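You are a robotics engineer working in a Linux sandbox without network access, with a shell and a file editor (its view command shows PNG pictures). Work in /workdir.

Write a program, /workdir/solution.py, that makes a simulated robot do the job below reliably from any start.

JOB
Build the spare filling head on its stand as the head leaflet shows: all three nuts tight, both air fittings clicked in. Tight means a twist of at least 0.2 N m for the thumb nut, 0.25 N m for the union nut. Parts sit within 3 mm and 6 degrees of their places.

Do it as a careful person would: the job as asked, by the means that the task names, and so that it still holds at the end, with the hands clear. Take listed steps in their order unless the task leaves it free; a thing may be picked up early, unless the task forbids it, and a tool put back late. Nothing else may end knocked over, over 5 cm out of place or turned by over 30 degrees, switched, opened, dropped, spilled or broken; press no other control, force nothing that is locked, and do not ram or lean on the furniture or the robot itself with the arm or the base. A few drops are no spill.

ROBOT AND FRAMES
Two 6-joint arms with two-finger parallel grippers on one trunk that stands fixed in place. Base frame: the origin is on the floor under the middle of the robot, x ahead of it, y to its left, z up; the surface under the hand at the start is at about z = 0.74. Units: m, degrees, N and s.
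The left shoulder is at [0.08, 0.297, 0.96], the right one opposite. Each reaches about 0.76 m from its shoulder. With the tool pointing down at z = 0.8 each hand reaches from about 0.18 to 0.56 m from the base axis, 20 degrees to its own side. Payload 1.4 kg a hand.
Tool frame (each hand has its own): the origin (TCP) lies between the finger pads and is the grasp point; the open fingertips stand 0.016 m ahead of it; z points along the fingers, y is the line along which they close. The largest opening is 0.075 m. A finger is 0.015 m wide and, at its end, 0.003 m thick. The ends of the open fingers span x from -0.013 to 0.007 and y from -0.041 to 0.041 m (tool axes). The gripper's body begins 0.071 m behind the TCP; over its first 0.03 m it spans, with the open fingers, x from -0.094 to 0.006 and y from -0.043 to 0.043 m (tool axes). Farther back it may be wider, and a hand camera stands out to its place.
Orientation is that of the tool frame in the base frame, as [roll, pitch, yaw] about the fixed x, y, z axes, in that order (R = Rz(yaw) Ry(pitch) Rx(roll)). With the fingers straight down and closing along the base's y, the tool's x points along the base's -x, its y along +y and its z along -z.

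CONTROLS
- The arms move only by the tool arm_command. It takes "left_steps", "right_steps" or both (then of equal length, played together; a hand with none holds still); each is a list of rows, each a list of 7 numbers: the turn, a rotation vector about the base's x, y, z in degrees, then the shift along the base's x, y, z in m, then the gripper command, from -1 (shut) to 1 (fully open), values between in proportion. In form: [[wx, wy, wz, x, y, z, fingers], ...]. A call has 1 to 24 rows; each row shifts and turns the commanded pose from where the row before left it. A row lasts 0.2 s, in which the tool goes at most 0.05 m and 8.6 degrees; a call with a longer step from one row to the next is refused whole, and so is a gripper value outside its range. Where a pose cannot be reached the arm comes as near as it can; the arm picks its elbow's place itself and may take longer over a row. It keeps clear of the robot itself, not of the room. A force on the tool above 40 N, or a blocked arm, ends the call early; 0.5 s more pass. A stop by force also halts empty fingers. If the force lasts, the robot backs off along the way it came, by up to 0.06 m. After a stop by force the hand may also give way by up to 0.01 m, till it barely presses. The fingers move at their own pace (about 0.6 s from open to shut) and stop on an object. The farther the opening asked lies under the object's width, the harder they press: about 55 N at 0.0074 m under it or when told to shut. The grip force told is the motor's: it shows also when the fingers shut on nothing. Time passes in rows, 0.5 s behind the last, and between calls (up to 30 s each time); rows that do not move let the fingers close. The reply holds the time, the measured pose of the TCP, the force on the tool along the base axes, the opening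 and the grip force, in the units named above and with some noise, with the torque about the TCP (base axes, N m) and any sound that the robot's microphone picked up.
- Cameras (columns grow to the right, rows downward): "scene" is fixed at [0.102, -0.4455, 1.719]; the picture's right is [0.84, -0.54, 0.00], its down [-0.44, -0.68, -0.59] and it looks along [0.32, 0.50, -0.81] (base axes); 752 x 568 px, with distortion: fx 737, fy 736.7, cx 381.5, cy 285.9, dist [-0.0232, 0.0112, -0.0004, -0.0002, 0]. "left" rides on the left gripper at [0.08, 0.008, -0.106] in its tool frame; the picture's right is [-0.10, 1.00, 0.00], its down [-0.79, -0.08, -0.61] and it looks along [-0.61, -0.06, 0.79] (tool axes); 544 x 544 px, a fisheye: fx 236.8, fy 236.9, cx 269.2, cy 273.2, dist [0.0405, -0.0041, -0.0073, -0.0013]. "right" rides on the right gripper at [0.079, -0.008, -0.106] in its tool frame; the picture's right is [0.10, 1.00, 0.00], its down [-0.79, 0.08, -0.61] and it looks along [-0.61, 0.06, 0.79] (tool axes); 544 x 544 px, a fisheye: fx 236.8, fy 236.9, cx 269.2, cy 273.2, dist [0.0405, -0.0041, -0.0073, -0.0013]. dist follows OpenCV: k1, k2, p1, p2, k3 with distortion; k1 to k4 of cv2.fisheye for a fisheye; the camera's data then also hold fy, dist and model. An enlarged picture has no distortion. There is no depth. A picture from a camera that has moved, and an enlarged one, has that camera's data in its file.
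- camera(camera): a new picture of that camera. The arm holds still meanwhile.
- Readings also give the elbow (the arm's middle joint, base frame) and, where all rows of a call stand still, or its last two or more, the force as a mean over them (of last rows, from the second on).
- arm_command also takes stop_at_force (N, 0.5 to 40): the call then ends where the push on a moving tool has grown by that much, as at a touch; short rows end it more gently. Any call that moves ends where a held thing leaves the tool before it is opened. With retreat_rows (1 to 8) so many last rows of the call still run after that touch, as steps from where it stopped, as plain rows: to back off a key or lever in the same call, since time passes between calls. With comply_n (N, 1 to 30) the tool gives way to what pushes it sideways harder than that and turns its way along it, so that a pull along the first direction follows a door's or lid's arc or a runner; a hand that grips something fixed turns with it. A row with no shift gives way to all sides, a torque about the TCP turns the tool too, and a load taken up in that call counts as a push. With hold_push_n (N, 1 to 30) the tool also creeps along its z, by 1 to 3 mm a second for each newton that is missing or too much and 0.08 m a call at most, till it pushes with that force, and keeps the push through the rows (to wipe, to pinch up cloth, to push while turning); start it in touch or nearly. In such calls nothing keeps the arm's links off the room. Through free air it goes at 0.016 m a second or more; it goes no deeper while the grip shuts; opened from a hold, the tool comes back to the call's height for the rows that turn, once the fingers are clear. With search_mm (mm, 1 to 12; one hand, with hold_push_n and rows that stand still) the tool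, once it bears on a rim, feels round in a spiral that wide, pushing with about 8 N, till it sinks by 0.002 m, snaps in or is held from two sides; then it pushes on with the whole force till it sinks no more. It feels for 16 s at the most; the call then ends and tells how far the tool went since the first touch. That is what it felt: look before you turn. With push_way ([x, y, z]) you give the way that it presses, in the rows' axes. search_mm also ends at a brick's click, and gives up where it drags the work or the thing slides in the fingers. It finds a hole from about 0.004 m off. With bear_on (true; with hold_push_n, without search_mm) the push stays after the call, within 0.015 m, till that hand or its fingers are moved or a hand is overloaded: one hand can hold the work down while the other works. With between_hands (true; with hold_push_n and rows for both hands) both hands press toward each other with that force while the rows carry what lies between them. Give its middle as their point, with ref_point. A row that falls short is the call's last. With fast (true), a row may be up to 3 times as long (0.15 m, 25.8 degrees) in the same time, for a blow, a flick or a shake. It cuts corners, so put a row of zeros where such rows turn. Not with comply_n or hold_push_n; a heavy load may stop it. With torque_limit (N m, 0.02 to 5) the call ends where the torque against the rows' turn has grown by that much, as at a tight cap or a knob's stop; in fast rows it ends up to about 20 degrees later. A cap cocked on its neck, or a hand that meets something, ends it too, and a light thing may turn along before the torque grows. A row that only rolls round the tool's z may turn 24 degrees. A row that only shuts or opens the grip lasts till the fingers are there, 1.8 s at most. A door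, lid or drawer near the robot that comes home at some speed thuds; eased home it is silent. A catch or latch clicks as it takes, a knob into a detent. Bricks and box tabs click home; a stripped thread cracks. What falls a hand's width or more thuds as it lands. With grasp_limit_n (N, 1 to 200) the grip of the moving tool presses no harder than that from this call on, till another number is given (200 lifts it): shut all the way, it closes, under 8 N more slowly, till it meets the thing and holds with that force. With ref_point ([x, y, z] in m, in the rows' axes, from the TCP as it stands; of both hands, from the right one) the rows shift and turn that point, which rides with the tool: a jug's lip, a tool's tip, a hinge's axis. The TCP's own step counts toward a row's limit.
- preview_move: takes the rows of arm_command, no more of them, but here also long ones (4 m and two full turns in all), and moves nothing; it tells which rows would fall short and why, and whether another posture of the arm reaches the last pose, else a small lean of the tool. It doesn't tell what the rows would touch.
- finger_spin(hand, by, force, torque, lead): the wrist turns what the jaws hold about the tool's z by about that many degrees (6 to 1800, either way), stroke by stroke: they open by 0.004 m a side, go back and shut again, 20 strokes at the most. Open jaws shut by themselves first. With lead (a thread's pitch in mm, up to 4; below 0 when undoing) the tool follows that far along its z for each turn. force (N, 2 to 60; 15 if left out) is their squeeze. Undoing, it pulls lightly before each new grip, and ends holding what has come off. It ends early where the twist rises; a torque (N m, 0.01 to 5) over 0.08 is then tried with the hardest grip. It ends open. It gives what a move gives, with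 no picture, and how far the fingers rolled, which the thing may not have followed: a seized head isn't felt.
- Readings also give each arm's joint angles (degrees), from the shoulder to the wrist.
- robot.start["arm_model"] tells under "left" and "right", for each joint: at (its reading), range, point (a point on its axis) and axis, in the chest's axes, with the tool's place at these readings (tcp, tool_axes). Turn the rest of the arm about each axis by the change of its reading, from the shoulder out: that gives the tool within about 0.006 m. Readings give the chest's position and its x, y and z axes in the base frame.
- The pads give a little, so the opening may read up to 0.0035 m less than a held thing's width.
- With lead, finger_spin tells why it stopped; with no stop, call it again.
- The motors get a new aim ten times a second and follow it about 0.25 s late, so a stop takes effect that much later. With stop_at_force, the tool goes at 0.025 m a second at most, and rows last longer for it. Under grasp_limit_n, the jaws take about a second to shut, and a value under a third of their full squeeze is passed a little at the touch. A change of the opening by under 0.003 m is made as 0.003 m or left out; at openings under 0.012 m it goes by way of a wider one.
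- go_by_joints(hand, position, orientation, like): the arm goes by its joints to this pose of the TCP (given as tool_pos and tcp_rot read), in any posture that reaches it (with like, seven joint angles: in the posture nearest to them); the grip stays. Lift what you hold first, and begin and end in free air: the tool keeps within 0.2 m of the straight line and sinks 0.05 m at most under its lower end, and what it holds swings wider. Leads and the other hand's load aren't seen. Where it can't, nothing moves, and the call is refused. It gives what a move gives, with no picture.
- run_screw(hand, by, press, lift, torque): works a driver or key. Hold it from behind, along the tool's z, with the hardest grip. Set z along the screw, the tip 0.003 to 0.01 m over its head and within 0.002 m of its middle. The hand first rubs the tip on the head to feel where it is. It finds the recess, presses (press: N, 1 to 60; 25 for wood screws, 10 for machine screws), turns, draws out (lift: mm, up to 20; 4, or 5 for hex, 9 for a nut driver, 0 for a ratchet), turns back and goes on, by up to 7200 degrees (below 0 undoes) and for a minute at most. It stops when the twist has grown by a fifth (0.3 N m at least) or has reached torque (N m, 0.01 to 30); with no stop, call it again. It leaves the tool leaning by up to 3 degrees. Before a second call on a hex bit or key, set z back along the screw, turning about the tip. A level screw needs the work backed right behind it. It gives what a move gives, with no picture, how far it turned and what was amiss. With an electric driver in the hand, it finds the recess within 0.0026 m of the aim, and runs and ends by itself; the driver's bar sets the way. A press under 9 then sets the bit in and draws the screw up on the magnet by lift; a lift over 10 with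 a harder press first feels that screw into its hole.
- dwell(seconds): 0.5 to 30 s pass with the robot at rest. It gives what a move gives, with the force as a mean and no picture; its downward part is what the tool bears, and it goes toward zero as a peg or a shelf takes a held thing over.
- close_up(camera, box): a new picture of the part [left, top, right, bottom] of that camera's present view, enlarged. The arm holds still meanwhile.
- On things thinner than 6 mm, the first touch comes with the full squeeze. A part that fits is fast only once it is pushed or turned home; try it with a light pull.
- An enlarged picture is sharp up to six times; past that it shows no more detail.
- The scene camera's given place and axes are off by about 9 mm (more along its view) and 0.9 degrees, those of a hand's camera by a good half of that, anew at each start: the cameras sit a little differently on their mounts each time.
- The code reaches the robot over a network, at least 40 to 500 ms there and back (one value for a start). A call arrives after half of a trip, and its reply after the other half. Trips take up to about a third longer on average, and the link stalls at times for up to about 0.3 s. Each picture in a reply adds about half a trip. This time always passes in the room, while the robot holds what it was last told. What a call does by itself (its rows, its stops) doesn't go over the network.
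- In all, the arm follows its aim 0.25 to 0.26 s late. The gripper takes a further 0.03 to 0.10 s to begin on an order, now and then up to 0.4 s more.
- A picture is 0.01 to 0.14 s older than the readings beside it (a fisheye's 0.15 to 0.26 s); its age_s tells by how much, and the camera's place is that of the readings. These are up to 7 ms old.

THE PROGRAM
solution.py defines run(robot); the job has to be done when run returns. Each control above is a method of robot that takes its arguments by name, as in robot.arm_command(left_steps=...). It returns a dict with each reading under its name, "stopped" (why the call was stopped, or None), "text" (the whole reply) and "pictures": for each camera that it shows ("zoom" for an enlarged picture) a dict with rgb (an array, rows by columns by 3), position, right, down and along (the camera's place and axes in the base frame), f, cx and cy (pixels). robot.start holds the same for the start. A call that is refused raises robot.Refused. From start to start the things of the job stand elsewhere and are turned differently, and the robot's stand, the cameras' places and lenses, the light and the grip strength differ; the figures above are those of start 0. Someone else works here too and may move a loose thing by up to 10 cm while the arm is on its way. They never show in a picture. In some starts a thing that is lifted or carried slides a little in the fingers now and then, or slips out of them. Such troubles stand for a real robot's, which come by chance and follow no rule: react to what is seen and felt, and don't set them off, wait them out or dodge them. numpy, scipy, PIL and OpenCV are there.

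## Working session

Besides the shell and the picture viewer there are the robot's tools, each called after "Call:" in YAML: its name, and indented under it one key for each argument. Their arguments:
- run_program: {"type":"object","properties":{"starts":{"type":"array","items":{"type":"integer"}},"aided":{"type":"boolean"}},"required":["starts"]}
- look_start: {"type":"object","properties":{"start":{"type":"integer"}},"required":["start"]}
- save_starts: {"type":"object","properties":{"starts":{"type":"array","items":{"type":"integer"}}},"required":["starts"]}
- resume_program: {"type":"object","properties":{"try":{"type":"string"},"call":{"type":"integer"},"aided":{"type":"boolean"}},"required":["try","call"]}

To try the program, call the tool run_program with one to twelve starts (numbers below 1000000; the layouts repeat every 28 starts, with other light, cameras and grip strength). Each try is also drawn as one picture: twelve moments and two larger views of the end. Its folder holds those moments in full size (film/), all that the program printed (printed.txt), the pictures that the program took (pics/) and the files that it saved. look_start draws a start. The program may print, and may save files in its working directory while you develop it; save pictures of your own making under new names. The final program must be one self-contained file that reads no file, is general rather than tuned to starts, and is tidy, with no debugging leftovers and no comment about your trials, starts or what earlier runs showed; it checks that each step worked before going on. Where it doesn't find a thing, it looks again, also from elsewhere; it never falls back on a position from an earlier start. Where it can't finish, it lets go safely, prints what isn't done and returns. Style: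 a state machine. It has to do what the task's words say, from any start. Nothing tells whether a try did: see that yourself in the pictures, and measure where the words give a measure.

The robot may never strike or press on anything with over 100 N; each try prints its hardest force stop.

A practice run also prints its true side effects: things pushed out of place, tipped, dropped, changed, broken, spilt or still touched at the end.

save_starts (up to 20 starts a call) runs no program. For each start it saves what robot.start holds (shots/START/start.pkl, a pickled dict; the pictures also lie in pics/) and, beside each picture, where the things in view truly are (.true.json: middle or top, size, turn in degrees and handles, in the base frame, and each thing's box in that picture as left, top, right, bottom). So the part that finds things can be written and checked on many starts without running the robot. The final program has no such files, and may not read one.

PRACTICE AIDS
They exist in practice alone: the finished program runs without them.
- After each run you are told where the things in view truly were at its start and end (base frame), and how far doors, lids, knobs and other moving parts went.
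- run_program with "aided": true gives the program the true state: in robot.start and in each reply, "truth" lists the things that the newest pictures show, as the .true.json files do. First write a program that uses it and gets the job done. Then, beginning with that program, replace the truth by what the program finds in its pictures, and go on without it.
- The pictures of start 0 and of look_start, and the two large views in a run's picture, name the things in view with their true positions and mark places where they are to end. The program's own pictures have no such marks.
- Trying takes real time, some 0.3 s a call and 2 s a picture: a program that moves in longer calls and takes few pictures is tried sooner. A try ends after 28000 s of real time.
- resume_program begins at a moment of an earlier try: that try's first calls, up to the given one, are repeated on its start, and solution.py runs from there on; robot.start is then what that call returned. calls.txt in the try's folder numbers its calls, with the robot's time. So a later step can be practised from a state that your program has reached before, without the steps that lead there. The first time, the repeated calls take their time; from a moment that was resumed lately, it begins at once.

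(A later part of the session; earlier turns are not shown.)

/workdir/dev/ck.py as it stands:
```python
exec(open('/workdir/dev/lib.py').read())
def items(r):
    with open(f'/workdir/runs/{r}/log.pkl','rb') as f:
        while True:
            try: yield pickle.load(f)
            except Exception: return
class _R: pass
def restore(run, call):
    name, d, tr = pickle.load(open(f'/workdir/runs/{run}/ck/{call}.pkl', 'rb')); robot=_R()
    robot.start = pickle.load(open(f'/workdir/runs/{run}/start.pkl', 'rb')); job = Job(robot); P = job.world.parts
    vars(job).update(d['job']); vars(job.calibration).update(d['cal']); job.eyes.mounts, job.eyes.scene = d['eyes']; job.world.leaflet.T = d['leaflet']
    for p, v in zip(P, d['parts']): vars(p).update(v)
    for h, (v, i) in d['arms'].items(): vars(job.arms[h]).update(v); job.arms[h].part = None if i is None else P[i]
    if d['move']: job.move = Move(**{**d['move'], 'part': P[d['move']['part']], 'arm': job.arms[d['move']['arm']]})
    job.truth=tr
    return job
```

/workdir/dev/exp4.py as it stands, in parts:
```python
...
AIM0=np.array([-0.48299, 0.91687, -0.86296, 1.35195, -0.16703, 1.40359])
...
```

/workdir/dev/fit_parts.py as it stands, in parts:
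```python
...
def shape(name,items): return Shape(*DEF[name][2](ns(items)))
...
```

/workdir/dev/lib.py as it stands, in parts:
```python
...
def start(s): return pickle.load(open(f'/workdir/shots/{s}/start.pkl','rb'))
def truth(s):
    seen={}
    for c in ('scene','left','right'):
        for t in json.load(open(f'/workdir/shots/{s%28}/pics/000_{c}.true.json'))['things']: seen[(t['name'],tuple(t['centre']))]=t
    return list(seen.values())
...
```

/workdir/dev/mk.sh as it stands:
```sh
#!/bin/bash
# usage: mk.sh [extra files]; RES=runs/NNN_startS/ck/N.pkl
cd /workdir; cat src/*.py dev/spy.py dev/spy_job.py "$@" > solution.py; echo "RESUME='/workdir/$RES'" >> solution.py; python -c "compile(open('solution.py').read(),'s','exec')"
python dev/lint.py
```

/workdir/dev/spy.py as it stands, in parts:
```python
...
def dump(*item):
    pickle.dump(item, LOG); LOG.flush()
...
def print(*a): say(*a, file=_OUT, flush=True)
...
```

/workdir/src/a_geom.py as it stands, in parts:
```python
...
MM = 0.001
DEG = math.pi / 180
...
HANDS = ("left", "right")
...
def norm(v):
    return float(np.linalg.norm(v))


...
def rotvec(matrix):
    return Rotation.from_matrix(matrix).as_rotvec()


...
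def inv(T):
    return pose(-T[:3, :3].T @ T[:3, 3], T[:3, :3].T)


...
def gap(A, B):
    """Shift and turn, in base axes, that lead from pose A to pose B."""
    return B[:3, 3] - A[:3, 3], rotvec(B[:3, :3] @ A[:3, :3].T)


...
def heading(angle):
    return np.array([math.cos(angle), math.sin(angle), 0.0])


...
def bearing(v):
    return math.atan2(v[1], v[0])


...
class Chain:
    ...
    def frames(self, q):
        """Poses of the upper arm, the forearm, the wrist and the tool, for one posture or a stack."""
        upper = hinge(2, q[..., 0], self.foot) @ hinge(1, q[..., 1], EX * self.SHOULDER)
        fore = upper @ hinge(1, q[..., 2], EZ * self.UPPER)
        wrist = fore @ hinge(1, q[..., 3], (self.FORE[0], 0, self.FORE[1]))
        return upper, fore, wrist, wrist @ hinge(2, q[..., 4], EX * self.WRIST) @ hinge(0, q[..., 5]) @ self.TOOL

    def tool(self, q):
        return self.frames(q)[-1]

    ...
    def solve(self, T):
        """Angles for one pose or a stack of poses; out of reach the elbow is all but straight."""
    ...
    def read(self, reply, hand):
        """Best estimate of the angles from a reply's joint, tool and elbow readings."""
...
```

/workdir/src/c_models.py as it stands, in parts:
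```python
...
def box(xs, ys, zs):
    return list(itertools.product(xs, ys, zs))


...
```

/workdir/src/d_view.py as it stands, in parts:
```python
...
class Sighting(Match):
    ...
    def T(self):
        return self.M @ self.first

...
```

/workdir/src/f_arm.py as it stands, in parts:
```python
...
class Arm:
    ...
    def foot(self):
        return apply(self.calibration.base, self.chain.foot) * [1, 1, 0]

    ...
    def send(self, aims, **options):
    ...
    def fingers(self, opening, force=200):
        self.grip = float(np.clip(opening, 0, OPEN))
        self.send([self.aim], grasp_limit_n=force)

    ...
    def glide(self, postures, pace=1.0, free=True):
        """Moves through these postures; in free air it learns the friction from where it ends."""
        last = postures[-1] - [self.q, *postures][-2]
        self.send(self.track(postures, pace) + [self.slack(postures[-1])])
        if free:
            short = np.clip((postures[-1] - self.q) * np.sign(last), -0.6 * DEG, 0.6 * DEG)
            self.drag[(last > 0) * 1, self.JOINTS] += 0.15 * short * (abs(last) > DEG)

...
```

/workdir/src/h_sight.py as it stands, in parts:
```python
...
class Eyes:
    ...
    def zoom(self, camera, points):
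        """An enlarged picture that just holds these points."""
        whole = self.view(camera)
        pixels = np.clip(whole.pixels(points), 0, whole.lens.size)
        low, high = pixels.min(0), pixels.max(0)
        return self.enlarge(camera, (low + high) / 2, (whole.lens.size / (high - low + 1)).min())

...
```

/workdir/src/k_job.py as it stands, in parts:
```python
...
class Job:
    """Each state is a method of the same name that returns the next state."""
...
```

Call:
resume_program:
  try: "032_start36"
  call: 1155

```text
start 36: the program ran to its end; ended at 1912 s after 15 calls; force stops 1, the hardest at 47 N; side effects: valve cylinder is still touched; picture: runs/035_start36/film.png
truly, at the start (base frame, m): drip dish middle [0.463, -0.292, 0.749], turned 163.0 degrees; buffer middle [0.37, 0.473, 0.746], turned 81.0 degrees; buffer middle [0.399, -0.099, 0.746], turned 70.0 degrees; carrier plate middle [0.302, 0.119, 0.748], turned -92.0 degrees; valve body middle [0.549, -0.183, 0.779], turned 84.0 degrees; nozzle liner middle [0.483, 0.192, 0.799], turned 51.0 degrees; valve stem middle [0.298, 0.322, 0.789], turned 29.0 degrees; valve spring middle [0.47, -0.101, 0.753], turned 79.0 degrees; valve gasket middle [0.352, -0.173, 0.75], turned -100.0 degrees; air cylinder middle [0.376, -0.269, 0.764], turned -3.0 degrees; cap gripper middle [0.387, 0.134, 0.78], turned -145.0 degrees; photo eye middle [0.349, 0.514, 0.763], turned -149.0 degrees; thumb nut middle [0.472, -0.031, 0.75], turned 54.0 degrees; thumb nut middle [0.5, 0.269, 0.75], turned 119.0 degrees; union nut middle [0.569, -0.077, 0.757], turned 165.0 degrees; blue air fitting middle [0.647, 0.375, 0.748], turned 80.0 degrees
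truly, at the end (base frame, m): drip dish middle [0.514, 0.085, 0.757], turned -89.0 degrees; carrier plate middle [0.515, 0.12, 0.838], turned -90.0 degrees; valve body middle [0.514, 0.085, 0.826], turned 89.0 degrees; air cylinder middle [0.518, 0.083, 0.895], turned 29.0 degrees; cap gripper middle [0.387, 0.134, 0.78], turned -145.0 degrees; photo eye middle [0.349, 0.514, 0.763], turned -149.0 degrees; thumb nut middle [0.515, 0.235, 0.85], turned 1.0 degrees; thumb nut middle [0.515, 0.005, 0.85], turned 96.0 degrees; union nut middle [0.517, 0.084, 0.873], turned 164.0 degrees; blue air fitting middle [0.647, 0.375, 0.748], turned 80.0 degrees; head leaflet middle [0.774, 0.082, 0.873], turned -104.0 degrees; tap plunger middle [0.375, -0.465, 0.758], turned -90.0 degrees; tap body middle [0.375, -0.537, 0.774], turned 0.0 degrees
aim [-27.7  52.5 -49.4  77.5  -9.6  80.4] q [-27.7  53.4 -50.6  76.5  -9.4  80.4] [0.5257, 0.0729, 0.923] [-0.02, -0.08, -0.03] [-1.0, 1.8, -1.5] 0.8
aim [-27.7  55.3 -51.9  77.9  -9.5  80.4] q [-27.6  53.8 -51.3  75.9  -9.5  80.4] [0.5299, 0.0713, 0.9234] [-0.07, -0.13, -0.02] [-7.4, 3.7, -2.3] 1.1
aim [-27.7  55.6 -53.1  78.7  -9.5  80.4] q [-27.7  53.9 -51.7  75.8  -9.5  80.4] [0.5312, 0.0702, 0.9247] [-0.08, -0.15, -0.01] [-9.1, 4.0, -2.5] 1.0
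aim [-27.7  56.1 -55.5  80.4  -9.5  80.4] q [-27.7  54.3 -53.2  75.1  -9.5  79.7] [0.5377, 0.0667, 0.9291] [-0.47, -0.86, -0.18] [-16.9, 9.2, -4.9] 1.0
t: 1911.9
left_tool_pos: [0.5396, 0.0695, 0.928]
left_tcp_rot: [168.2, 11.9, 75.7]
left_wrist_force: [0.3, -1.3, 4.3]
left_moment: [-0.31, -0.58, 0.02]
left_opening: 0.075
left_grasp_force: 1.3
left_joint angles: [27.5, 55.3, 0.0, 35.3, 75.1, 81.4, -74.4]
left_elbow: [0.2701, 0.1911, 1.11]
right_tool_pos: [0.0621, -0.4298, 1.0032]
right_tcp_rot: [-179.7, 19.9, 92.0]
right_wrist_force: [0.2, -0.2, 0.2]
right_moment: [-0.01, 0.04, 0.02]
right_opening: 0.0695
right_grasp_force: 0.0
right_joint angles: [-88.8, -40.0, 0.0, 124.8, 75.2, 90.0, -0.8]
right_elbow: [0.057, -0.1511, 1.162]
left joints allow a turn about the tool's z of: [40.0, -10.0]
chest position: [-0.0003, 0.0001, 0.9599]
chest axes: [[1.0, -0.0001, 0.0003], [0.0001, 1.0, -0.0001], [-0.0003, 0.0001, 1.0]]
stops so far: 1, the hardest at 47 N
stopped in row 1 (left hand): the force on the tool passed its limit at 47 N (the readings are from after the stop); the commanded pose is now the measured one
done 13 troubles 3 cpu 1 MB 109
```

```bash
cd /workdir; sed -i 's/^PLAN=.*/PLAN=[[AIM0+np.array(d)*DEG] for d in ([0]*6,[0,0,0,2,0,0],[0,0,0,4,0,0],[0,0,0,7,0,0],[0,-8,0,0,0,0],[0,-16,0,0,0,0],[0,-16,0,5,0,0],[0,-16,0,10,0,0],[0,-30,30,0,0,0],[0,-30,30,5,0,0],[0,-30,30,10,0,0])]/' dev/exp4.py; RES=runs/032_start36/ck/1155.pkl dev/mk.sh dev/exp4.py
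```

```text
(no output)
```

Call:
resume_program:
  try: "032_start36"
  call: 1155

```text
start 36: the program ran to its end; ended at 1919 s after 33 calls; force stops 0; side effects: none; picture: runs/036_start36/film.png
truly, at the start (base frame, m): drip dish middle [0.463, -0.292, 0.749], turned 163.0 degrees; buffer middle [0.37, 0.473, 0.746], turned 81.0 degrees; buffer middle [0.399, -0.099, 0.746], turned 70.0 degrees; carrier plate middle [0.302, 0.119, 0.748], turned -92.0 degrees; valve body middle [0.549, -0.183, 0.779], turned 84.0 degrees; nozzle liner middle [0.483, 0.192, 0.799], turned 51.0 degrees; valve stem middle [0.298, 0.322, 0.789], turned 29.0 degrees; valve spring middle [0.47, -0.101, 0.753], turned 79.0 degrees; valve gasket middle [0.352, -0.173, 0.75], turned -100.0 degrees; air cylinder middle [0.376, -0.269, 0.764], turned -3.0 degrees; cap gripper middle [0.387, 0.134, 0.78], turned -145.0 degrees; photo eye middle [0.349, 0.514, 0.763], turned -149.0 degrees; thumb nut middle [0.472, -0.031, 0.75], turned 54.0 degrees; thumb nut middle [0.5, 0.269, 0.75], turned 119.0 degrees; union nut middle [0.569, -0.077, 0.757], turned 165.0 degrees; blue air fitting middle [0.647, 0.375, 0.748], turned 80.0 degrees
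truly, at the end (base frame, m): drip dish middle [0.514, 0.085, 0.757], turned -89.0 degrees; carrier plate middle [0.515, 0.12, 0.838], turned -90.0 degrees; valve body middle [0.515, 0.085, 0.824], turned 89.0 degrees; air cylinder middle [0.514, 0.085, 0.893], turned 28.0 degrees; cap gripper middle [0.387, 0.134, 0.78], turned -145.0 degrees; photo eye middle [0.349, 0.514, 0.763], turned -149.0 degrees; thumb nut middle [0.515, 0.235, 0.85], turned 1.0 degrees; thumb nut middle [0.515, 0.005, 0.85], turned 96.0 degrees; union nut middle [0.515, 0.085, 0.871], turned 163.0 degrees; blue air fitting middle [0.647, 0.375, 0.748], turned 80.0 degrees; black air fitting middle [0.363, 0.296, 0.747], turned 26.0 degrees; head leaflet middle [0.774, 0.082, 0.873], turned -104.0 degrees; tap plunger middle [0.375, -0.465, 0.758], turned -90.0 degrees; tap body middle [0.375, -0.537, 0.774], turned 0.0 degrees
aim [-27.7  52.5 -49.4  77.5  -9.6  80.4] q [-27.7  53.4 -50.6  76.5  -9.4  80.4] [0.5257, 0.0729, 0.923] [-0.02, -0.08, -0.03] [-1.0, 1.8, -1.5] 0.8
aim [-27.7  52.5 -49.4  79.5  -9.6  80.4] q [-27.7  53.4 -49.9  76.8  -9.5  80.4] [0.5225, 0.0748, 0.9192] [-0.1, -0.17, -0.02] [1.4, -0.7, -0.5] 1.1
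aim [-27.7  52.5 -49.4  81.5  -9.6  80.4] q [-27.7  54.1 -49.3  77.6  -9.5  80.4] [0.5169, 0.077, 0.9103] [-0.11, -0.2, 0.0] [7.4, -2.9, 0.5] 1.0
aim [-27.7  52.5 -49.4  84.5  -9.6  80.4] q [-27.7  53.8 -49.1  77.4  -9.6  80.4] [0.5173, 0.077, 0.9119] [-0.18, -0.39, -0.01] [0.4, -0.5, -1.8] 1.0
aim [-27.7  44.5 -49.4  77.5  -9.6  80.4] q [-27.7  47.6 -52.5  77.3  -9.3  80.3] [0.5286, 0.0716, 0.9827] [-0.05, -0.09, 0.02] [4.2, -1.2, 1.4] 1.2
aim [-27.7  36.5 -49.4  77.5  -9.6  80.4] q [-27.7  37.9 -51.8  78.5  -9.1  80.3] [0.5139, 0.0803, 1.0607] [0.02, -0.01, 0.02] [2.7, -0.7, 2.0] 1.3
aim [-27.7  36.5 -49.4  82.5  -9.6  80.4] q [-27.8  38.  -50.2  78.8  -9.2  80.3] [0.5096, 0.0815, 1.0507] [-0.13, -0.25, -0.02] [0.7, 0.1, -1.7] 1.1
aim [-27.7  36.5 -49.4  87.5  -9.6  80.4] q [-27.9  38.3 -50.5  79.6  -9.3  80.2] [0.5072, 0.0817, 1.0485] [-0.19, -0.47, -0.02] [6.2, -3.2, 1.7] 1.0
aim [-27.7  22.5 -19.4  77.5  -9.6  80.4] q [-27.7  24.  -20.5  79.8  -9.4  80.1] [0.418, 0.1292, 1.0014] [0.05, 0.05, 0.02] [3.2, -1.2, 2.2] 1.3
aim [-27.7  22.5 -19.4  82.5  -9.6  80.4] q [-27.8  24.  -19.5  80.1  -9.5  80.1] [0.4137, 0.1303, 0.997] [-0.07, -0.07, -0.01] [5.9, -1.2, 1.8] 1.0
aim [-27.7  22.5 -19.4  87.5  -9.6  80.4] q [-27.8  23.9 -19.3  83.1  -9.7  80.1] [0.4014, 0.1365, 0.9959] [-0.12, -0.21, 0.0] [1.5, -1.8, -0.9] 1.0
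done 13 troubles 3 cpu 1 MB 110
```

```bash
cd /workdir; cat > /tmp/a.py <<'E'
exec(open('/workdir/dev/ck.py').read())
import glob,os
np.set_printoptions(precision=1,suppress=True,linewidth=200)
out={}
for r in sorted(glob.glob('runs/032_*')+glob.glob('runs/029_*')):
    r=os.path.basename(r)
    S=[i[:7]+(i[7]['t'],i[7][i[2]+'_wrist_force'],i[7][i[2]+'_moment'],i[8]) for i in items(r) if i[0]=='send']
    last=max(int(os.path.basename(c)[:-4]) for c in glob.glob(f'runs/{r}/ck/*.pkl'))
    job=restore(r,last); out[r]=S,job.calibration.offsets
    for h in HANDS:
        A=np.array([(i[5][:,3].max(), i[5][-1,3], i[6][3]) for i in S if i[2]==h])/DEG
        print(r,h,'off',job.calibration.offsets[h]/DEG,'max aim %.1f final aim %.1f max q %.1f'%tuple(A.max(0)), 'n>74',(A[:,1]>74).sum(), 'lag', np.sort((A[:,1]-A[:,2])[A[:,1]>74])[-4:])
pickle.dump(out,open('/tmp/sends.pkl','wb'))
E
python /tmp/a.py
```

```text
029_start1 left off [ 0.1 -0.7  0.6 -1.5  2.  -2.1] max aim 85.7 final aim 84.5 max q 84.1 n>74 136 lag [1.6 1.7 1.7 1.9]
029_start1 right off [ 0.3 -0.6  0.5 -3.2  1.1 -5.9] max aim 85.4 final aim 78.1 max q 78.0 n>74 20 lag [0.2 0.4 0.5 0.5]
029_start10 left off [ 0.9 -0.8  0.5 -1.4  0.  -1. ] max aim 85.5 final aim 83.9 max q 83.5 n>74 99 lag [1.8 1.9 1.9 2. ]
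029_start10 right off [ 0.4 -1.2  1.  -3.8  0.6 -4.5] max aim 85.0 final aim 83.6 max q 83.2 n>74 56 lag [1.9 2.  2.  2.1]
029_start11 left off [ 0.9 -0.8  0.5  3.5 -0.6  0.1] max aim 85.3 final aim 83.3 max q 81.2 n>74 33 lag [1.7 1.7 2.1 2.3]
029_start11 right off [ 1.2 -0.8  0.7  0.8 -0.6 -3.4] max aim 85.5 final aim 75.1 max q 75.6 n>74 13 lag [0.1 0.2 0.2 0.3]
029_start15 left off [-1.  -0.7  0.2 -1.2  1.2  2.9] max aim 85.5 final aim 83.9 max q 83.7 n>74 98 lag [1.9 1.9 1.9 2. ]
029_start15 right off [-1.  -0.4 -0.3  1.3  0.7  2.8] max aim 87.0 final aim 85.8 max q 85.9 n>74 92 lag [1.4 1.6 1.7 2. ]
029_start16 left off [ 0.3 -1.   0.8  0.1 -2.1  3.6] max aim 84.2 final aim 79.3 max q 79.4 n>74 11 lag [-0.1 -0.   0.1  0.4]
029_start16 right off [-0.3 -0.5  0.2  1.2 -0.8 -2.7] max aim 79.5 final aim 75.1 max q 75.5 n>74 12 lag [0.  0.  0.1 0.5]
029_start2 left off [-0.7 -0.9  0.4 -2.9  1.7 -3. ] max aim 88.4 final aim 87.0 max q 86.3 n>74 112 lag [1.6 1.7 2.1 2.2]
029_start2 right off [-0.8 -0.6  0.2 -2.9  1.3 -0.1] max aim 84.8 final aim 81.4 max q 80.4 n>74 21 lag [1.6 1.8 1.9 2.2]
029_start4 left off [ 0.8 -0.4  0.4  2.4  2.  -1.5] max aim 79.6 final aim 75.1 max q 75.8 n>74 15 lag [-0.   0.   0.   1.2]
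029_start4 right off [ 1.4 -0.9  0.4 -1.   0.2 -0.3] max aim 85.3 final aim 75.1 max q 76.0 n>74 19 lag [0.1 0.2 0.2 0.3]
029_start7 left off [-0.3 -0.8  0.3 -1.3 -0.   0.5] max aim 85.3 final aim 81.9 max q 81.8 n>74 46 lag [1.9 1.9 2.2 2.7]
029_start7 right off [-1.5 -0.4  0.4 -0.2  2.5 -0.9] max aim 83.7 final aim 82.6 max q 82.2 n>74 48 lag [1.2 1.3 1.4 1.4]
032_start28 left off [-0.4 -0.9  0.4 -3.1 -2.5  1.8] max aim 85.1 final aim 83.5 max q 83.2 n>74 55 lag [2.8 3.3 3.6 3.7]
032_start28 right off [-1.6 -0.6  0.6 -0.3 -0.   0.4] max aim 81.6 final aim 75.1 max q 75.8 n>74 10 lag [-0.   0.1  0.3  0.4]
032_start34 left off [-0.2 -0.8  0.8  1.6  0.5 -2.5] max aim 84.7 final aim 83.3 max q 82.9 n>74 38 lag [0.7 0.9 0.9 0.9]
032_start34 right off [-0.6 -0.5  0.6  2.2  0.5 -1.2] max aim 83.8 final aim 78.2 max q 78.8 n>74 13 lag [0.6 0.7 0.9 1.2]
032_start36 left off [ 3.7 -0.5  1.1  5.2 -0.5 -1.8] max aim 86.9 final aim 82.7 max q 88.4 n>74 52 lag [2.4 3.4 8.7 8.7]
032_start36 right off [ 3.5 -0.7  0.1 -2.7 -1.3 -0.3] max aim 80.9 final aim 75.1 max q 76.4 n>74 14 lag [0.2 0.3 0.4 0.4]
032_start37 left off [ 0.9 -0.8  0.4 -0.1  0.6 -4.1] max aim 87.0 final aim 85.6 max q 85.4 n>74 57 lag [0.8 0.8 1.  1. ]
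032_start37 right off [ 0.6 -0.7  0.2 -2.2  0.1  0.9] max aim 85.6 final aim 83.8 max q 83.3 n>74 67 lag [1.7 1.8 2.  2.3]
032_start38 left off [ 1.  -0.6  0.4 -1.1  0.1 -0.8] max aim 86.6 final aim 85.2 max q 85.1 n>74 85 lag [1.4 1.5 1.6 1.7]
032_start38 right off [ 0.8 -0.5 -0.1 -3.   0.4 -4.7] max aim 85.5 final aim 83.9 max q 82.7 n>74 56 lag [1.7 2.  2.1 2.1]
032_start41 left off [-1.9 -1.   0.5 -2.2 -0.7 -0. ] max aim 87.6 final aim 86.0 max q 85.5 n>74 153 lag [2.  2.  2.1 2.4]
032_start41 right off [-2.4 -0.6  0.5  2.9  0.9 -4.3] max aim 83.6 final aim 75.1 max q 75.3 n>74 11 lag [0.2 0.2 0.2 0.8]
032_start42 left off [-1.4 -0.6 -0.3 -3.2 -0.2 -1.8] max aim 81.1 final aim 79.0 max q 78.8 n>74 12 lag [0.2 0.2 1.7 1.8]
032_start42 right off [-1.2 -0.5  0.1 -0.  -1.4  0.4] max aim 84.1 final aim 80.7 max q 80.6 n>74 50 lag [1.1 1.4 1.9 2.1]
032_start45 left off [-1.3 -1.1  0.9 -3.1 -2.3 -2.5] max aim 84.7 final aim 82.0 max q 81.4 n>74 56 lag [0.9 1.  1.  1.1]
032_start45 right off [-3.3  0.1  0.5  2.9  2.1 -5.6] max aim 83.9 final aim 77.0 max q 77.0 n>74 12 lag [0.3 0.3 0.4 1. ]
```

```bash
cd /workdir; cat /tmp/h - > dev/exp5.py <<'E'
def _run(self, state=None):
    np.set_printoptions(precision=1)
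    arm=self.arms['left']
    arm.send([AIM0+np.array([0,-8,0,0,0,0])*DEG]); arm.send([AIM0+np.array([0,-16,0,0,0,0])*DEG])
    def sweep(base):
        base=np.array(base,float)*DEG; arm.glide([base],free=False); out=[]
        for p in (65,70,74,78,82,85,88,82,76,70):
            a=base.copy(); a[3]=p*DEG; arm.send([a]); out.append((arm.q[3]/DEG, norm(arm.reply['left_moment'])))
        say(base/DEG, 'q', np.array(out)[:,0], 'M', (np.array(out)[:,1]*100).astype(int))
    sweep([-28,36,-50,60,-9,80])
    cv2.imwrite('x.png', self.eyes.zoom('scene', arm.T[:3,3]+np.array(box((-.1,.1),(-.1,.1),(-.08,.3)))).rgb[...,::-1])
    sweep([-28,36,-50,60,-9,80])
    sweep([-28,36,-50,60,-9,0])
    sweep([-28,36,-50,60,10,80])
    sweep([-28,10,0,60,-9,80])
    sweep([20,36,-50,60,-9,80])
    sweep([87,36,-50,60,-9,80])
    arm.fingers(0.01)
    sweep([-28,36,-50,60,-9,80])
Job.run=_run
E
RES=runs/032_start36/ck/1155.pkl dev/mk.sh dev/exp5.py
```

```text
(no output)
```

Call:
resume_program:
  try: "032_start36"
  call: 1155

```text
start 36: the program ran to its end; ended at 1982 s after 72 calls; force stops 0; side effects: none; picture: runs/037_start36/film.png
truly, at the start (base frame, m): drip dish middle [0.463, -0.292, 0.749], turned 163.0 degrees; buffer middle [0.37, 0.473, 0.746], turned 81.0 degrees; buffer middle [0.399, -0.099, 0.746], turned 70.0 degrees; carrier plate middle [0.302, 0.119, 0.748], turned -92.0 degrees; valve body middle [0.549, -0.183, 0.779], turned 84.0 degrees; nozzle liner middle [0.483, 0.192, 0.799], turned 51.0 degrees; valve stem middle [0.298, 0.322, 0.789], turned 29.0 degrees; valve spring middle [0.47, -0.101, 0.753], turned 79.0 degrees; valve gasket middle [0.352, -0.173, 0.75], turned -100.0 degrees; air cylinder middle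 [0.376, -0.269, 0.764], turned -3.0 degrees; cap gripper middle [0.387, 0.134, 0.78], turned -145.0 degrees; photo eye middle [0.349, 0.514, 0.763], turned -149.0 degrees; thumb nut middle [0.472, -0.031, 0.75], turned 54.0 degrees; thumb nut middle [0.5, 0.269, 0.75], turned 119.0 degrees; union nut middle [0.569, -0.077, 0.757], turned 165.0 degrees; blue air fitting middle [0.647, 0.375, 0.748], turned 80.0 degrees
truly, at the end (base frame, m): drip dish middle [0.514, 0.085, 0.757], turned -89.0 degrees; carrier plate middle [0.515, 0.12, 0.838], turned -90.0 degrees; valve body middle [0.515, 0.085, 0.824], turned 89.0 degrees; air cylinder middle [0.514, 0.085, 0.893], turned 28.0 degrees; cap gripper middle [0.387, 0.134, 0.78], turned -145.0 degrees; photo eye middle [0.349, 0.514, 0.763], turned -149.0 degrees; thumb nut middle [0.515, 0.235, 0.85], turned 1.0 degrees; thumb nut middle [0.515, 0.005, 0.85], turned 96.0 degrees; union nut middle [0.515, 0.085, 0.871], turned 163.0 degrees; blue air fitting middle [0.647, 0.375, 0.748], turned 80.0 degrees; black air fitting middle [0.363, 0.296, 0.747], turned 26.0 degrees; full carton middle [0.64, 0.77, 0.75], turned -88.0 degrees; tap plunger middle [0.375, -0.465, 0.758], turned -90.0 degrees; tap body middle [0.375, -0.537, 0.774], turned 0.0 degrees
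[-28.  36. -50.  60.  -9.  80.] q [62.7 68.  72.5 76.  79.1 79.5 79.8 79.  77.6 70.9] M [ 9  4  6  9 16 38 49 21 12 11]
[-28.  36. -50.  60.  -9.  80.] q [62.3 67.4 71.3 75.9 79.1 79.8 80.1 79.6 77.6 71.7] M [11  5  8  6 10 23 40  8  5 11]
[-28.  36. -50.  60.  -9.   0.] q [62.4 67.8 72.4 75.7 79.1 79.3 79.9 79.  78.1 72.9] M [12 10  9  9 19 37 50 26  5  7]
[-28.  36. -50.  60.  10.  80.] q [63.2 67.9 71.3 75.6 80.1 80.4 80.7 80.  77.9 72.5] M [11 10 13 11  9 32 44  8 11 11]
[-28.  10.   0.  60.  -9.  80.] q [63.3 68.1 72.1 76.6 80.1 83.2 84.4 83.4 78.1 72.4] M [ 9 11 11  7  7  8 21 10 12  9]
[ 20.  36. -50.  60.  -9.  80.] q [62.6 67.4 71.4 76.  78.9 78.9 79.2 78.8 77.7 71. ] M [10  9 13 11 22 44 59 19 12  8]
d} arm {reply['stopped'] or 'fell short'}")
<run_path>.Stop: the left arm stopped in row 13 (left hand): the arm was blocked (forearm on something outside); the commanded pose is now the measured one

done 13 troubles 3 cpu 1 MB 109
```

```bash
cd /workdir; grep -n "SURROUNDINGS" -A6 src/c_models.py; python - <<'E'
import cv2,numpy as np
a=cv2.imread('runs/037_start36/x.png'); b=cv2.imread('runs/037_start36/film.png'); print(b.shape)
h=b.shape[0]; b=b[int(h*.55):]
b=cv2.resize(b,None,fx=568/b.shape[0],fy=568/b.shape[0],interpolation=cv2.INTER_AREA)
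cv2.imwrite('dev/o.png',np.hstack([a,b]))
E
```

```text
43:SURROUNDINGS = Shape(Hull(box((-428, 1300), (-269.5, 430), (-300, -0.2)), NOTHING),
44-                     Hull(box((-1400, -470), (-38, 450), (-700, 1300)), NOTHING),
45-                     Hull(box((560, 1000), (-200, 420), (0, 120)), NOTHING),
46-                     Hull(box((-1400, 1400), (428, 500), (-700, 1300)), NOTHING))
47-
48-BUFFER = Shape(ring(4.5, 11, 12, BLACK))
49-DISH = Shape(Slab(rectangle(80, 54, 5), 0, 18, NAVY, [rectangle(76.4, 50.4, 3.2)]),
(1000, 1280, 3)Traceback (most recent call last):
  File "<stdin>", line 5, in <module>
    return _nx.concatenate(arrs, 1, dtype=dtype, casting=casting)
           ~~~~~~~~~~~~~~~^^^^^^^^^^^^^^^^^^^^^^^^^^^^^^^^^^^^^^^
ValueError: all the input array dimensions except for the concatenation axis must match exactly, but along dimension 0, the array at index 0 has size 567 and the array at index 1 has size 568
```

View /workdir/dev/o.png

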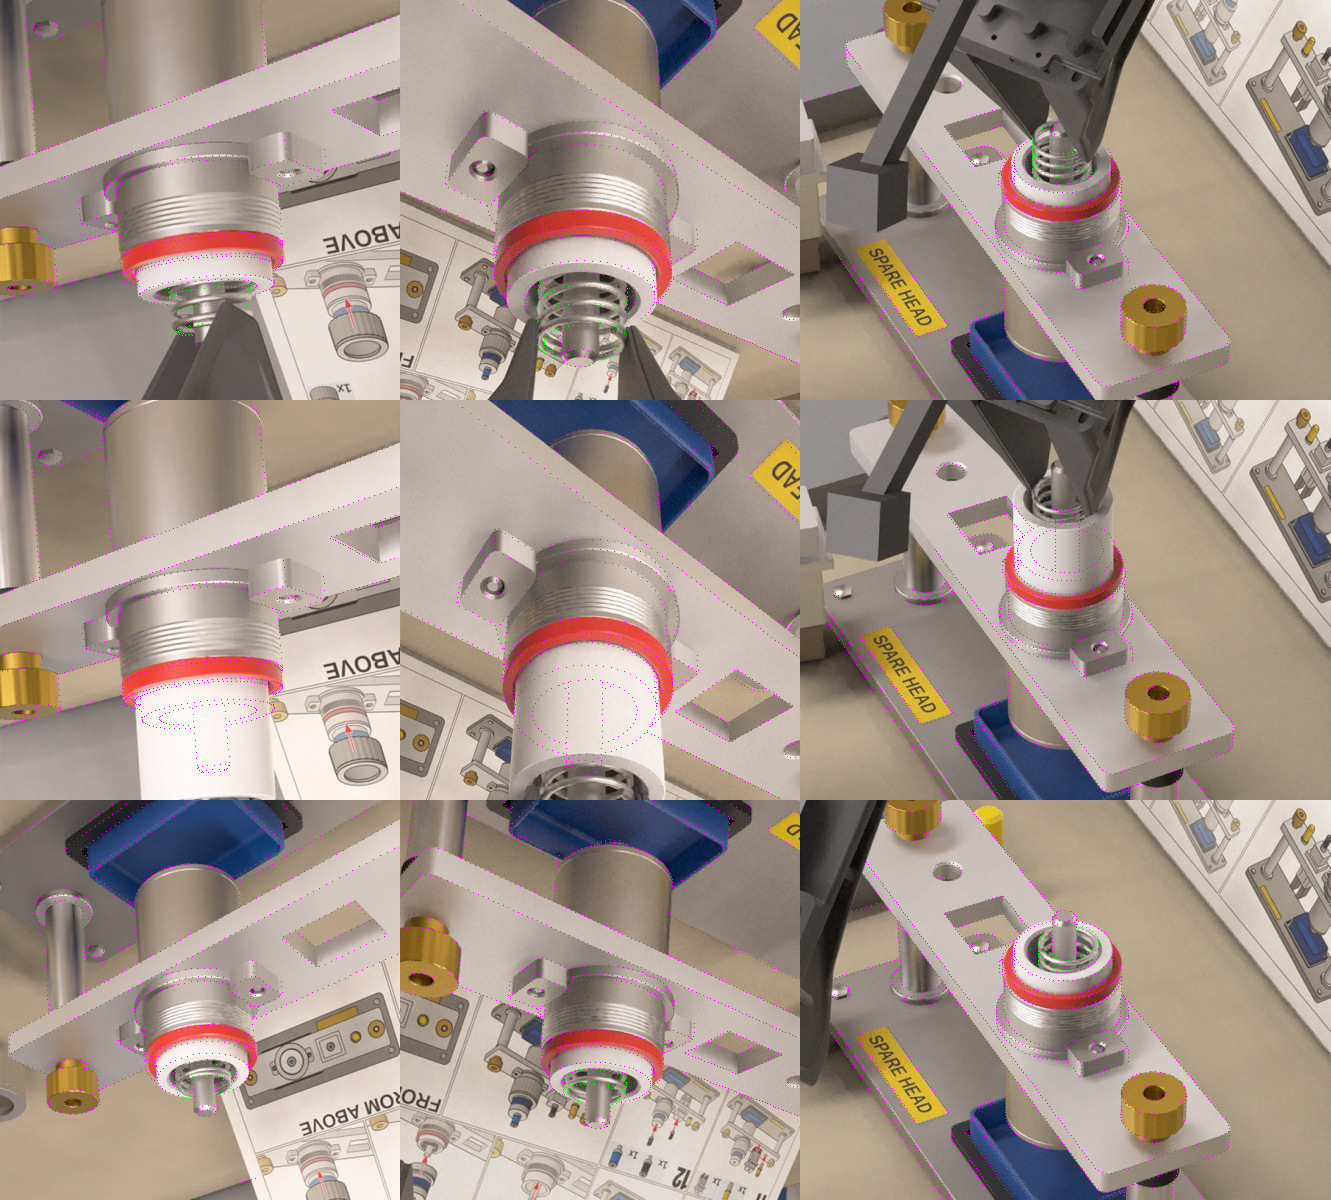

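```bash
cd /workdir; python - <<'E'
import cv2,numpy as np
a=cv2.imread('runs/037_start36/x.png'); b=cv2.imread('runs/037_start36/film.png')
h=b.shape[0]; b=b[int(h*.52):]
a=cv2.resize(a,(int(a.shape[1]*b.shape[0]/a.shape[0]),b.shape[0]),interpolation=cv2.INTER_AREA)
cv2.imwrite('dev/o.png',np.hstack([a,b]))
E
```

```text
(no output)
```

View /workdir/dev/o.png

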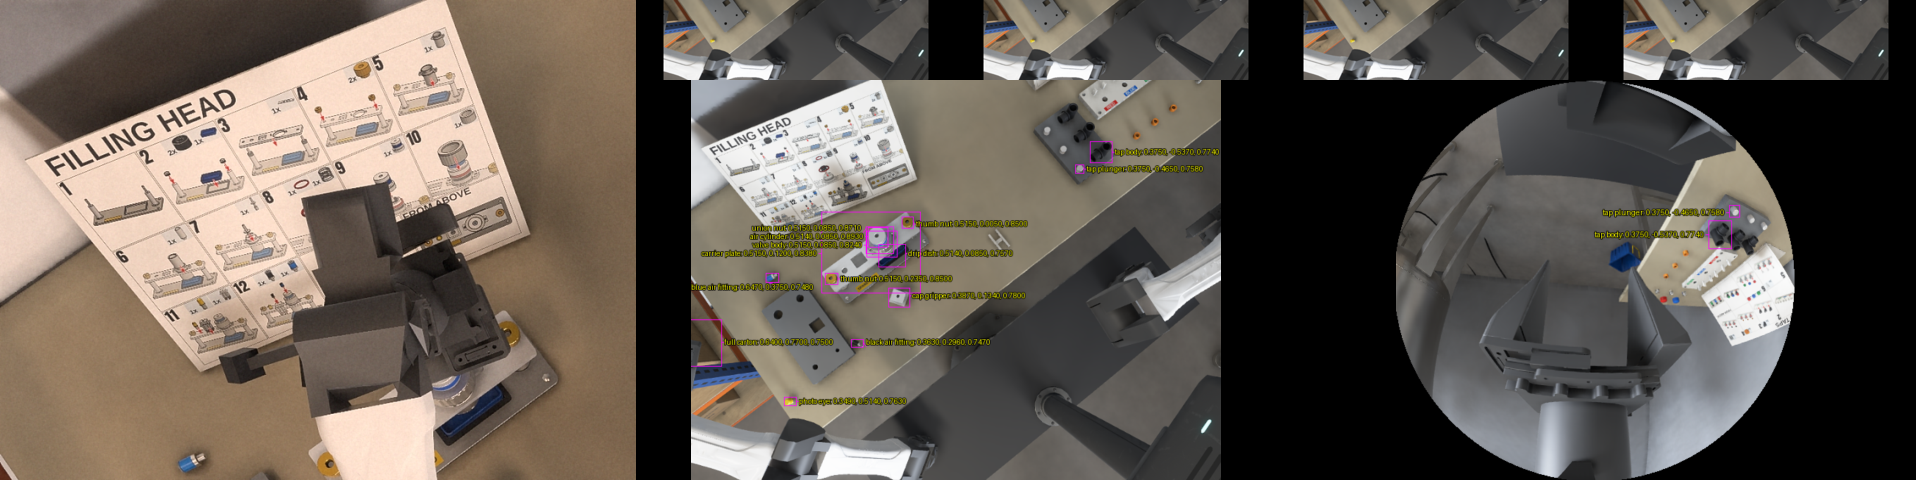

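```bash
cd /workdir; cat > /tmp/a.py <<'E'
exec(open('/workdir/dev/ck.py').read())
import glob,os
np.set_printoptions(precision=1,suppress=True,linewidth=200)
for r in sorted(glob.glob('runs/032_*')+glob.glob('runs/029_*')):
    r=os.path.basename(r)
    last=max(int(os.path.basename(c)[:-4]) for c in glob.glob(f'runs/{r}/ck/*.pkl'))
    job=restore(r,last); c=job.calibration; D=inv(job.truth['W'])@c.base
    print(r.ljust(12),'base',D[:3,3]/MM,'%.1f'%(rotvec(D[:3,:3])[2]/DEG),*[(c.offsets[h]/DEG, c.flange[h][:3,3]/MM, c.chains[h].foot[:2]/MM) for h in HANDS])
E
python /tmp/a.py | sed 's/array//g; s/[(),]//g'
```

```text
029_start1   base [-7.3 -0.   1.1] -0.7 [ 0.1 -0.7  0.6 -1.5  2.  -2.1] [ 0.   0.4 -0.1] [ 60. 300.] [ 0.3 -0.6  0.5 -3.2  1.1 -5.9] [0.5 1.8 0.3] [  60. -300.]
029_start10  base [-8.9  1.8 -1.3] -0.6 [ 0.9 -0.8  0.5 -1.4  0.  -1. ] [-0.5 -1.5  0. ] [ 60. 300.] [ 0.4 -1.2  1.  -3.8  0.6 -4.5] [-1.   1.6 -1. ] [  60. -300.]
029_start11  base [11.6  3.1 -2.1] -1.0 [ 0.9 -0.8  0.5  3.5 -0.6  0.1] [ 0.  -0.1  1.4] [ 60. 300.] [ 1.2 -0.8  0.7  0.8 -0.6 -3.4] [-0.4  1.2 -0.8] [  60. -300.]
029_start15  base [-0.8 -4.9 -2.1] 0.9 [-1.  -0.7  0.2 -1.2  1.2  2.9] [-0.5 -0.8 -1.3] [ 60. 300.] [-1.  -0.4 -0.3  1.3  0.7  2.8] [0.2 0.7 0.6] [  60. -300.]
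029_start16  base [ 5.1  1.2 -1.3] 0.3 [ 0.3 -1.   0.8  0.1 -2.1  3.6] [-0.5 -0.8  0.1] [ 60. 300.] [-0.3 -0.5  0.2  1.2 -0.8 -2.7] [-0.3  2.   1.5] [  60. -300.]
029_start2   base [-11.7  -0.9  -0.5] 0.3 [-0.7 -0.9  0.4 -2.9  1.7 -3. ] [-0.2  0.1 -0.8] [ 60. 300.] [-0.8 -0.6  0.2 -2.9  1.3 -0.1] [ 0.7  0.5 -0.2] [  60. -300.]
029_start4   base [ 4.   1.1 -1.6] -1.5 [ 0.8 -0.4  0.4  2.4  2.  -1.5] [ 0.2  0.3 -0.2] [ 60. 300.] [ 1.4 -0.9  0.4 -1.   0.2 -0.3] [-0.6  1.3  0.3] [  60. -300.]
029_start7   base [-2.7 -0.8 -1.5] 0.4 [-0.3 -0.8  0.3 -1.3 -0.   0.5] [ 0.2 -0.5 -0.2] [ 60. 300.] [-1.5 -0.4  0.4 -0.2  2.5 -0.9] [ 0.5  0.9 -0.4] [  60. -300.]
032_start28  base [-6.5  1.5 -0.4] 1.2 [-0.4 -0.9  0.4 -3.1 -2.5  1.8] [-0.5 -0.1  0.3] [ 60. 300.] [-1.6 -0.6  0.6 -0.3 -0.   0.4] [-0.8  1.5  1. ] [  60. -300.]
032_start34  base [10.1  0.4 -2.4] 0.3 [-0.2 -0.8  0.8  1.6  0.5 -2.5] [-0.3 -0.2 -0.3] [ 60. 300.] [-0.6 -0.5  0.6  2.2  0.5 -1.2] [ 1.   0.1 -1.1] [  60. -300.]
032_start36  base [ 7.   6.6 -2.3] -3.6 [ 3.7 -0.5  1.1  5.2 -0.5 -1.8] [0.3 1.  0.3] [ 60. 300.] [ 3.5 -0.7  0.1 -2.7 -1.3 -0.3] [-0.3  1.4 -1.5] [  60. -300.]
032_start37  base [-5.   1.5 -1.2] -0.9 [ 0.9 -0.8  0.4 -0.1  0.6 -4.1] [ 0.6  0.1 -0. ] [ 60. 300.] [ 0.6 -0.7  0.2 -2.2  0.1  0.9] [ 0.2  0.5 -0.4] [  60. -300.]
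032_start38  base [-8.5  1.1 -0.8] -0.8 [ 1.  -0.6  0.4 -1.1  0.1 -0.8] [-0.3 -0.8 -0.2] [ 60. 300.] [ 0.8 -0.5 -0.1 -3.   0.4 -4.7] [-0.5  0.6  0.8] [  60. -300.]
032_start41  base [ 3.8 -1.1 -1. ] 2.2 [-1.9 -1.   0.5 -2.2 -0.7 -0. ] [-0.5  0.1 -1.5] [ 60. 300.] [-2.4 -0.6  0.5  2.9  0.9 -4.3] [ 0.8 -0.2  1.6] [  60. -300.]
032_start42  base [-8.1 -0.9 -1.3] 1.6 [-1.4 -0.6 -0.3 -3.2 -0.2 -1.8] [-0.4 -0.4  0.2] [ 60. 300.] [-1.2 -0.5  0.1 -0.  -1.4  0.4] [0.2 0.7 0.1] [  60. -300.]
032_start45  base [ 0.8 -0.3 -0.8] 2.4 [-1.3 -1.1  0.9 -3.1 -2.3 -2.5] [-0.5 -0.1 -1.4] [ 60. 300.] [-3.3  0.1  0.5  2.9  2.1 -5.6] [ 0.7  0.8 -0.5] [  60. -300.]
```

```bash
cd /workdir; cat > /tmp/a.py <<'E'
exec(open('/workdir/dev/ck.py').read())
np.set_printoptions(precision=1,suppress=True,linewidth=200)
job=restore('032_start36',1155); a=job.arms['left']; W=job.truth['W']; ch=a.chain
def reach(T):
    x,y,z,p=T[:3].T; w=p-z*ch.HAND-x*ch.OFF_AXIS-ch.foot; sw=bearing(w); sl=math.atan2(-z[2],z@heading(sw))
    return math.hypot(math.hypot(*w[:2])-ch.SHOULDER-ch.WRIST*math.cos(sl), w[2]+ch.WRIST*math.sin(sl))-ch.UPPER-math.hypot(*ch.FORE)
for q in ([-28,37.5,-50.5,79.2,-9,80],[20,37.5,-50.5,78.8,-9,80],[-28,11,0,84.2,-9,80],[-27.7,53.4,-50.6,76.5,-9.4,80.4],[-27.7,54.3,-53.2,75.1,-9.5,79.7],[-27.7,54.1,-49.3,77.6,-9.5,80],[87,59.1,-65.8,84.7,-9.6,80],[87,61,-72,84.7,-9.6,80],[-25.8,69.2,-68.8,88.4,-8.6,58.5]):
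    q=np.array(q)*DEG; T=inv(W)@a.frames(q)[-1]
    print(q/DEG, ch.solve(T)/DEG, '%.1f %.1f'%(reach(T)/MM, reach(ch.tool(q))/MM), gap(ch.tool(q),T)[0]/MM)
for h in HANDS:
  a=job.arms[h]; q=a.chain.read(job.robot.start,h); print(h,q/DEG,gap(a.chain.tool(q),inv(W)@a.frames(q)[-1])[0]/MM)
print(job.robot.start['arm_model']['left'])
E
python /tmp/a.py
```

```text
[-28.   37.5 -50.5  79.2  -9.   80. ] [-26.   44.5 -60.2  89.1  -9.8  79.9] 4.0 -13.0 [  3.3  14.9 -14.7]
[ 20.   37.5 -50.5  78.8  -9.   80. ] [ 19.3  44.7 -60.2  88.1  -9.   77.3] 6.0 -13.0 [  1.7  -6.6 -14.9]
[-28.   11.    0.   84.2  -9.   80. ] [-25.3  16.1  -5.2  91.   -8.7  80.7] -96.0 -110.0 [ 1.8 15.7 -0.1]
[-27.7  53.4 -50.6  76.5  -9.4  80.4] [-26.   59.9 -60.2  86.8  -9.7  80.2] 8.2 -12.9 [ 1.8 15.5 -9.4]
[-27.7  54.3 -53.2  75.1  -9.5  79.7] [-26.   59.5 -60.2  84.1  -9.9  79.4] 10.7 -10.4 [  2.   15.5 -11. ]
[-27.7  54.1 -49.3  77.6  -9.5  80. ] [-25.9  61.2 -60.2  88.6  -9.7  79.8] 7.0 -14.2 [ 1.7 15.6 -7.8]
[ 87.   59.1 -65.8  84.7  -9.6  80. ] [ 84.1  57.4 -60.2  87.2  -9.5  75. ] 1.3 -2.1 [ 25.1 -25.2 -10. ]
[ 87.   61.  -72.   84.7  -9.6  80. ] [ 84.1  56.2 -60.2  84.1  -9.3  75.1] 3.3 -0.4 [ 25.2 -24.7 -12.1]
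[-25.8  69.2 -68.8  88.4  -8.6  58.5] [-24.1  66.6 -60.2  89.5  -8.8  58.2] 21.7 -1.1 [ 1.6 14.2 -3.1]
left [38.9  5.1  4.8 80.6 -0.1 37.9] [  5.2 -16.1   0.6]
right [-27.6   6.4   3.1  80.9  -0.5 -26.8] [-3.4 -3.4 -0. ]
{'at': [-38.88, 5.06, 0.0, 94.83, 80.59, 89.93, -37.85], 'range': [[-148.0, 173.0], [-88.0, 118.0], [0.0, 0.0], [2.0, 175.0], [-88.0, 88.0], [2.0, 178.0], [-118.0, 118.0]], 'point': [[0.06, 0.3, -0.0409], [0.0756, 0.3125, 0.0], [0.0756, 0.3125, 0.0], [0.0937, 0.3272, 0.263], [0.2896, 0.4851, 0.28], [0.3199, 0.5096, 0.2057], [0.2889, 0.4846, 0.1707]], 'axis': [[0.0, 0.0, -1.0], [-0.6277, 0.7784, 0.0], [0.0, 0.0, 0.0], [-0.6277, 0.7784, 0.0], [-0.6277, 0.7784, 0.0], [0.7784, 0.6277, -0.0084], [0.0058, 0.0062, 1.0]], 'slides': [False, False, False, False, False, False, False], 'tcp': [0.2442, 0.4829, 0.04], 'tool_axes': [[-0.9998, -0.018, 0.0059], [-0.018, 0.9998, -0.0061], [-0.0058, -0.0062, -1.0]]}
```

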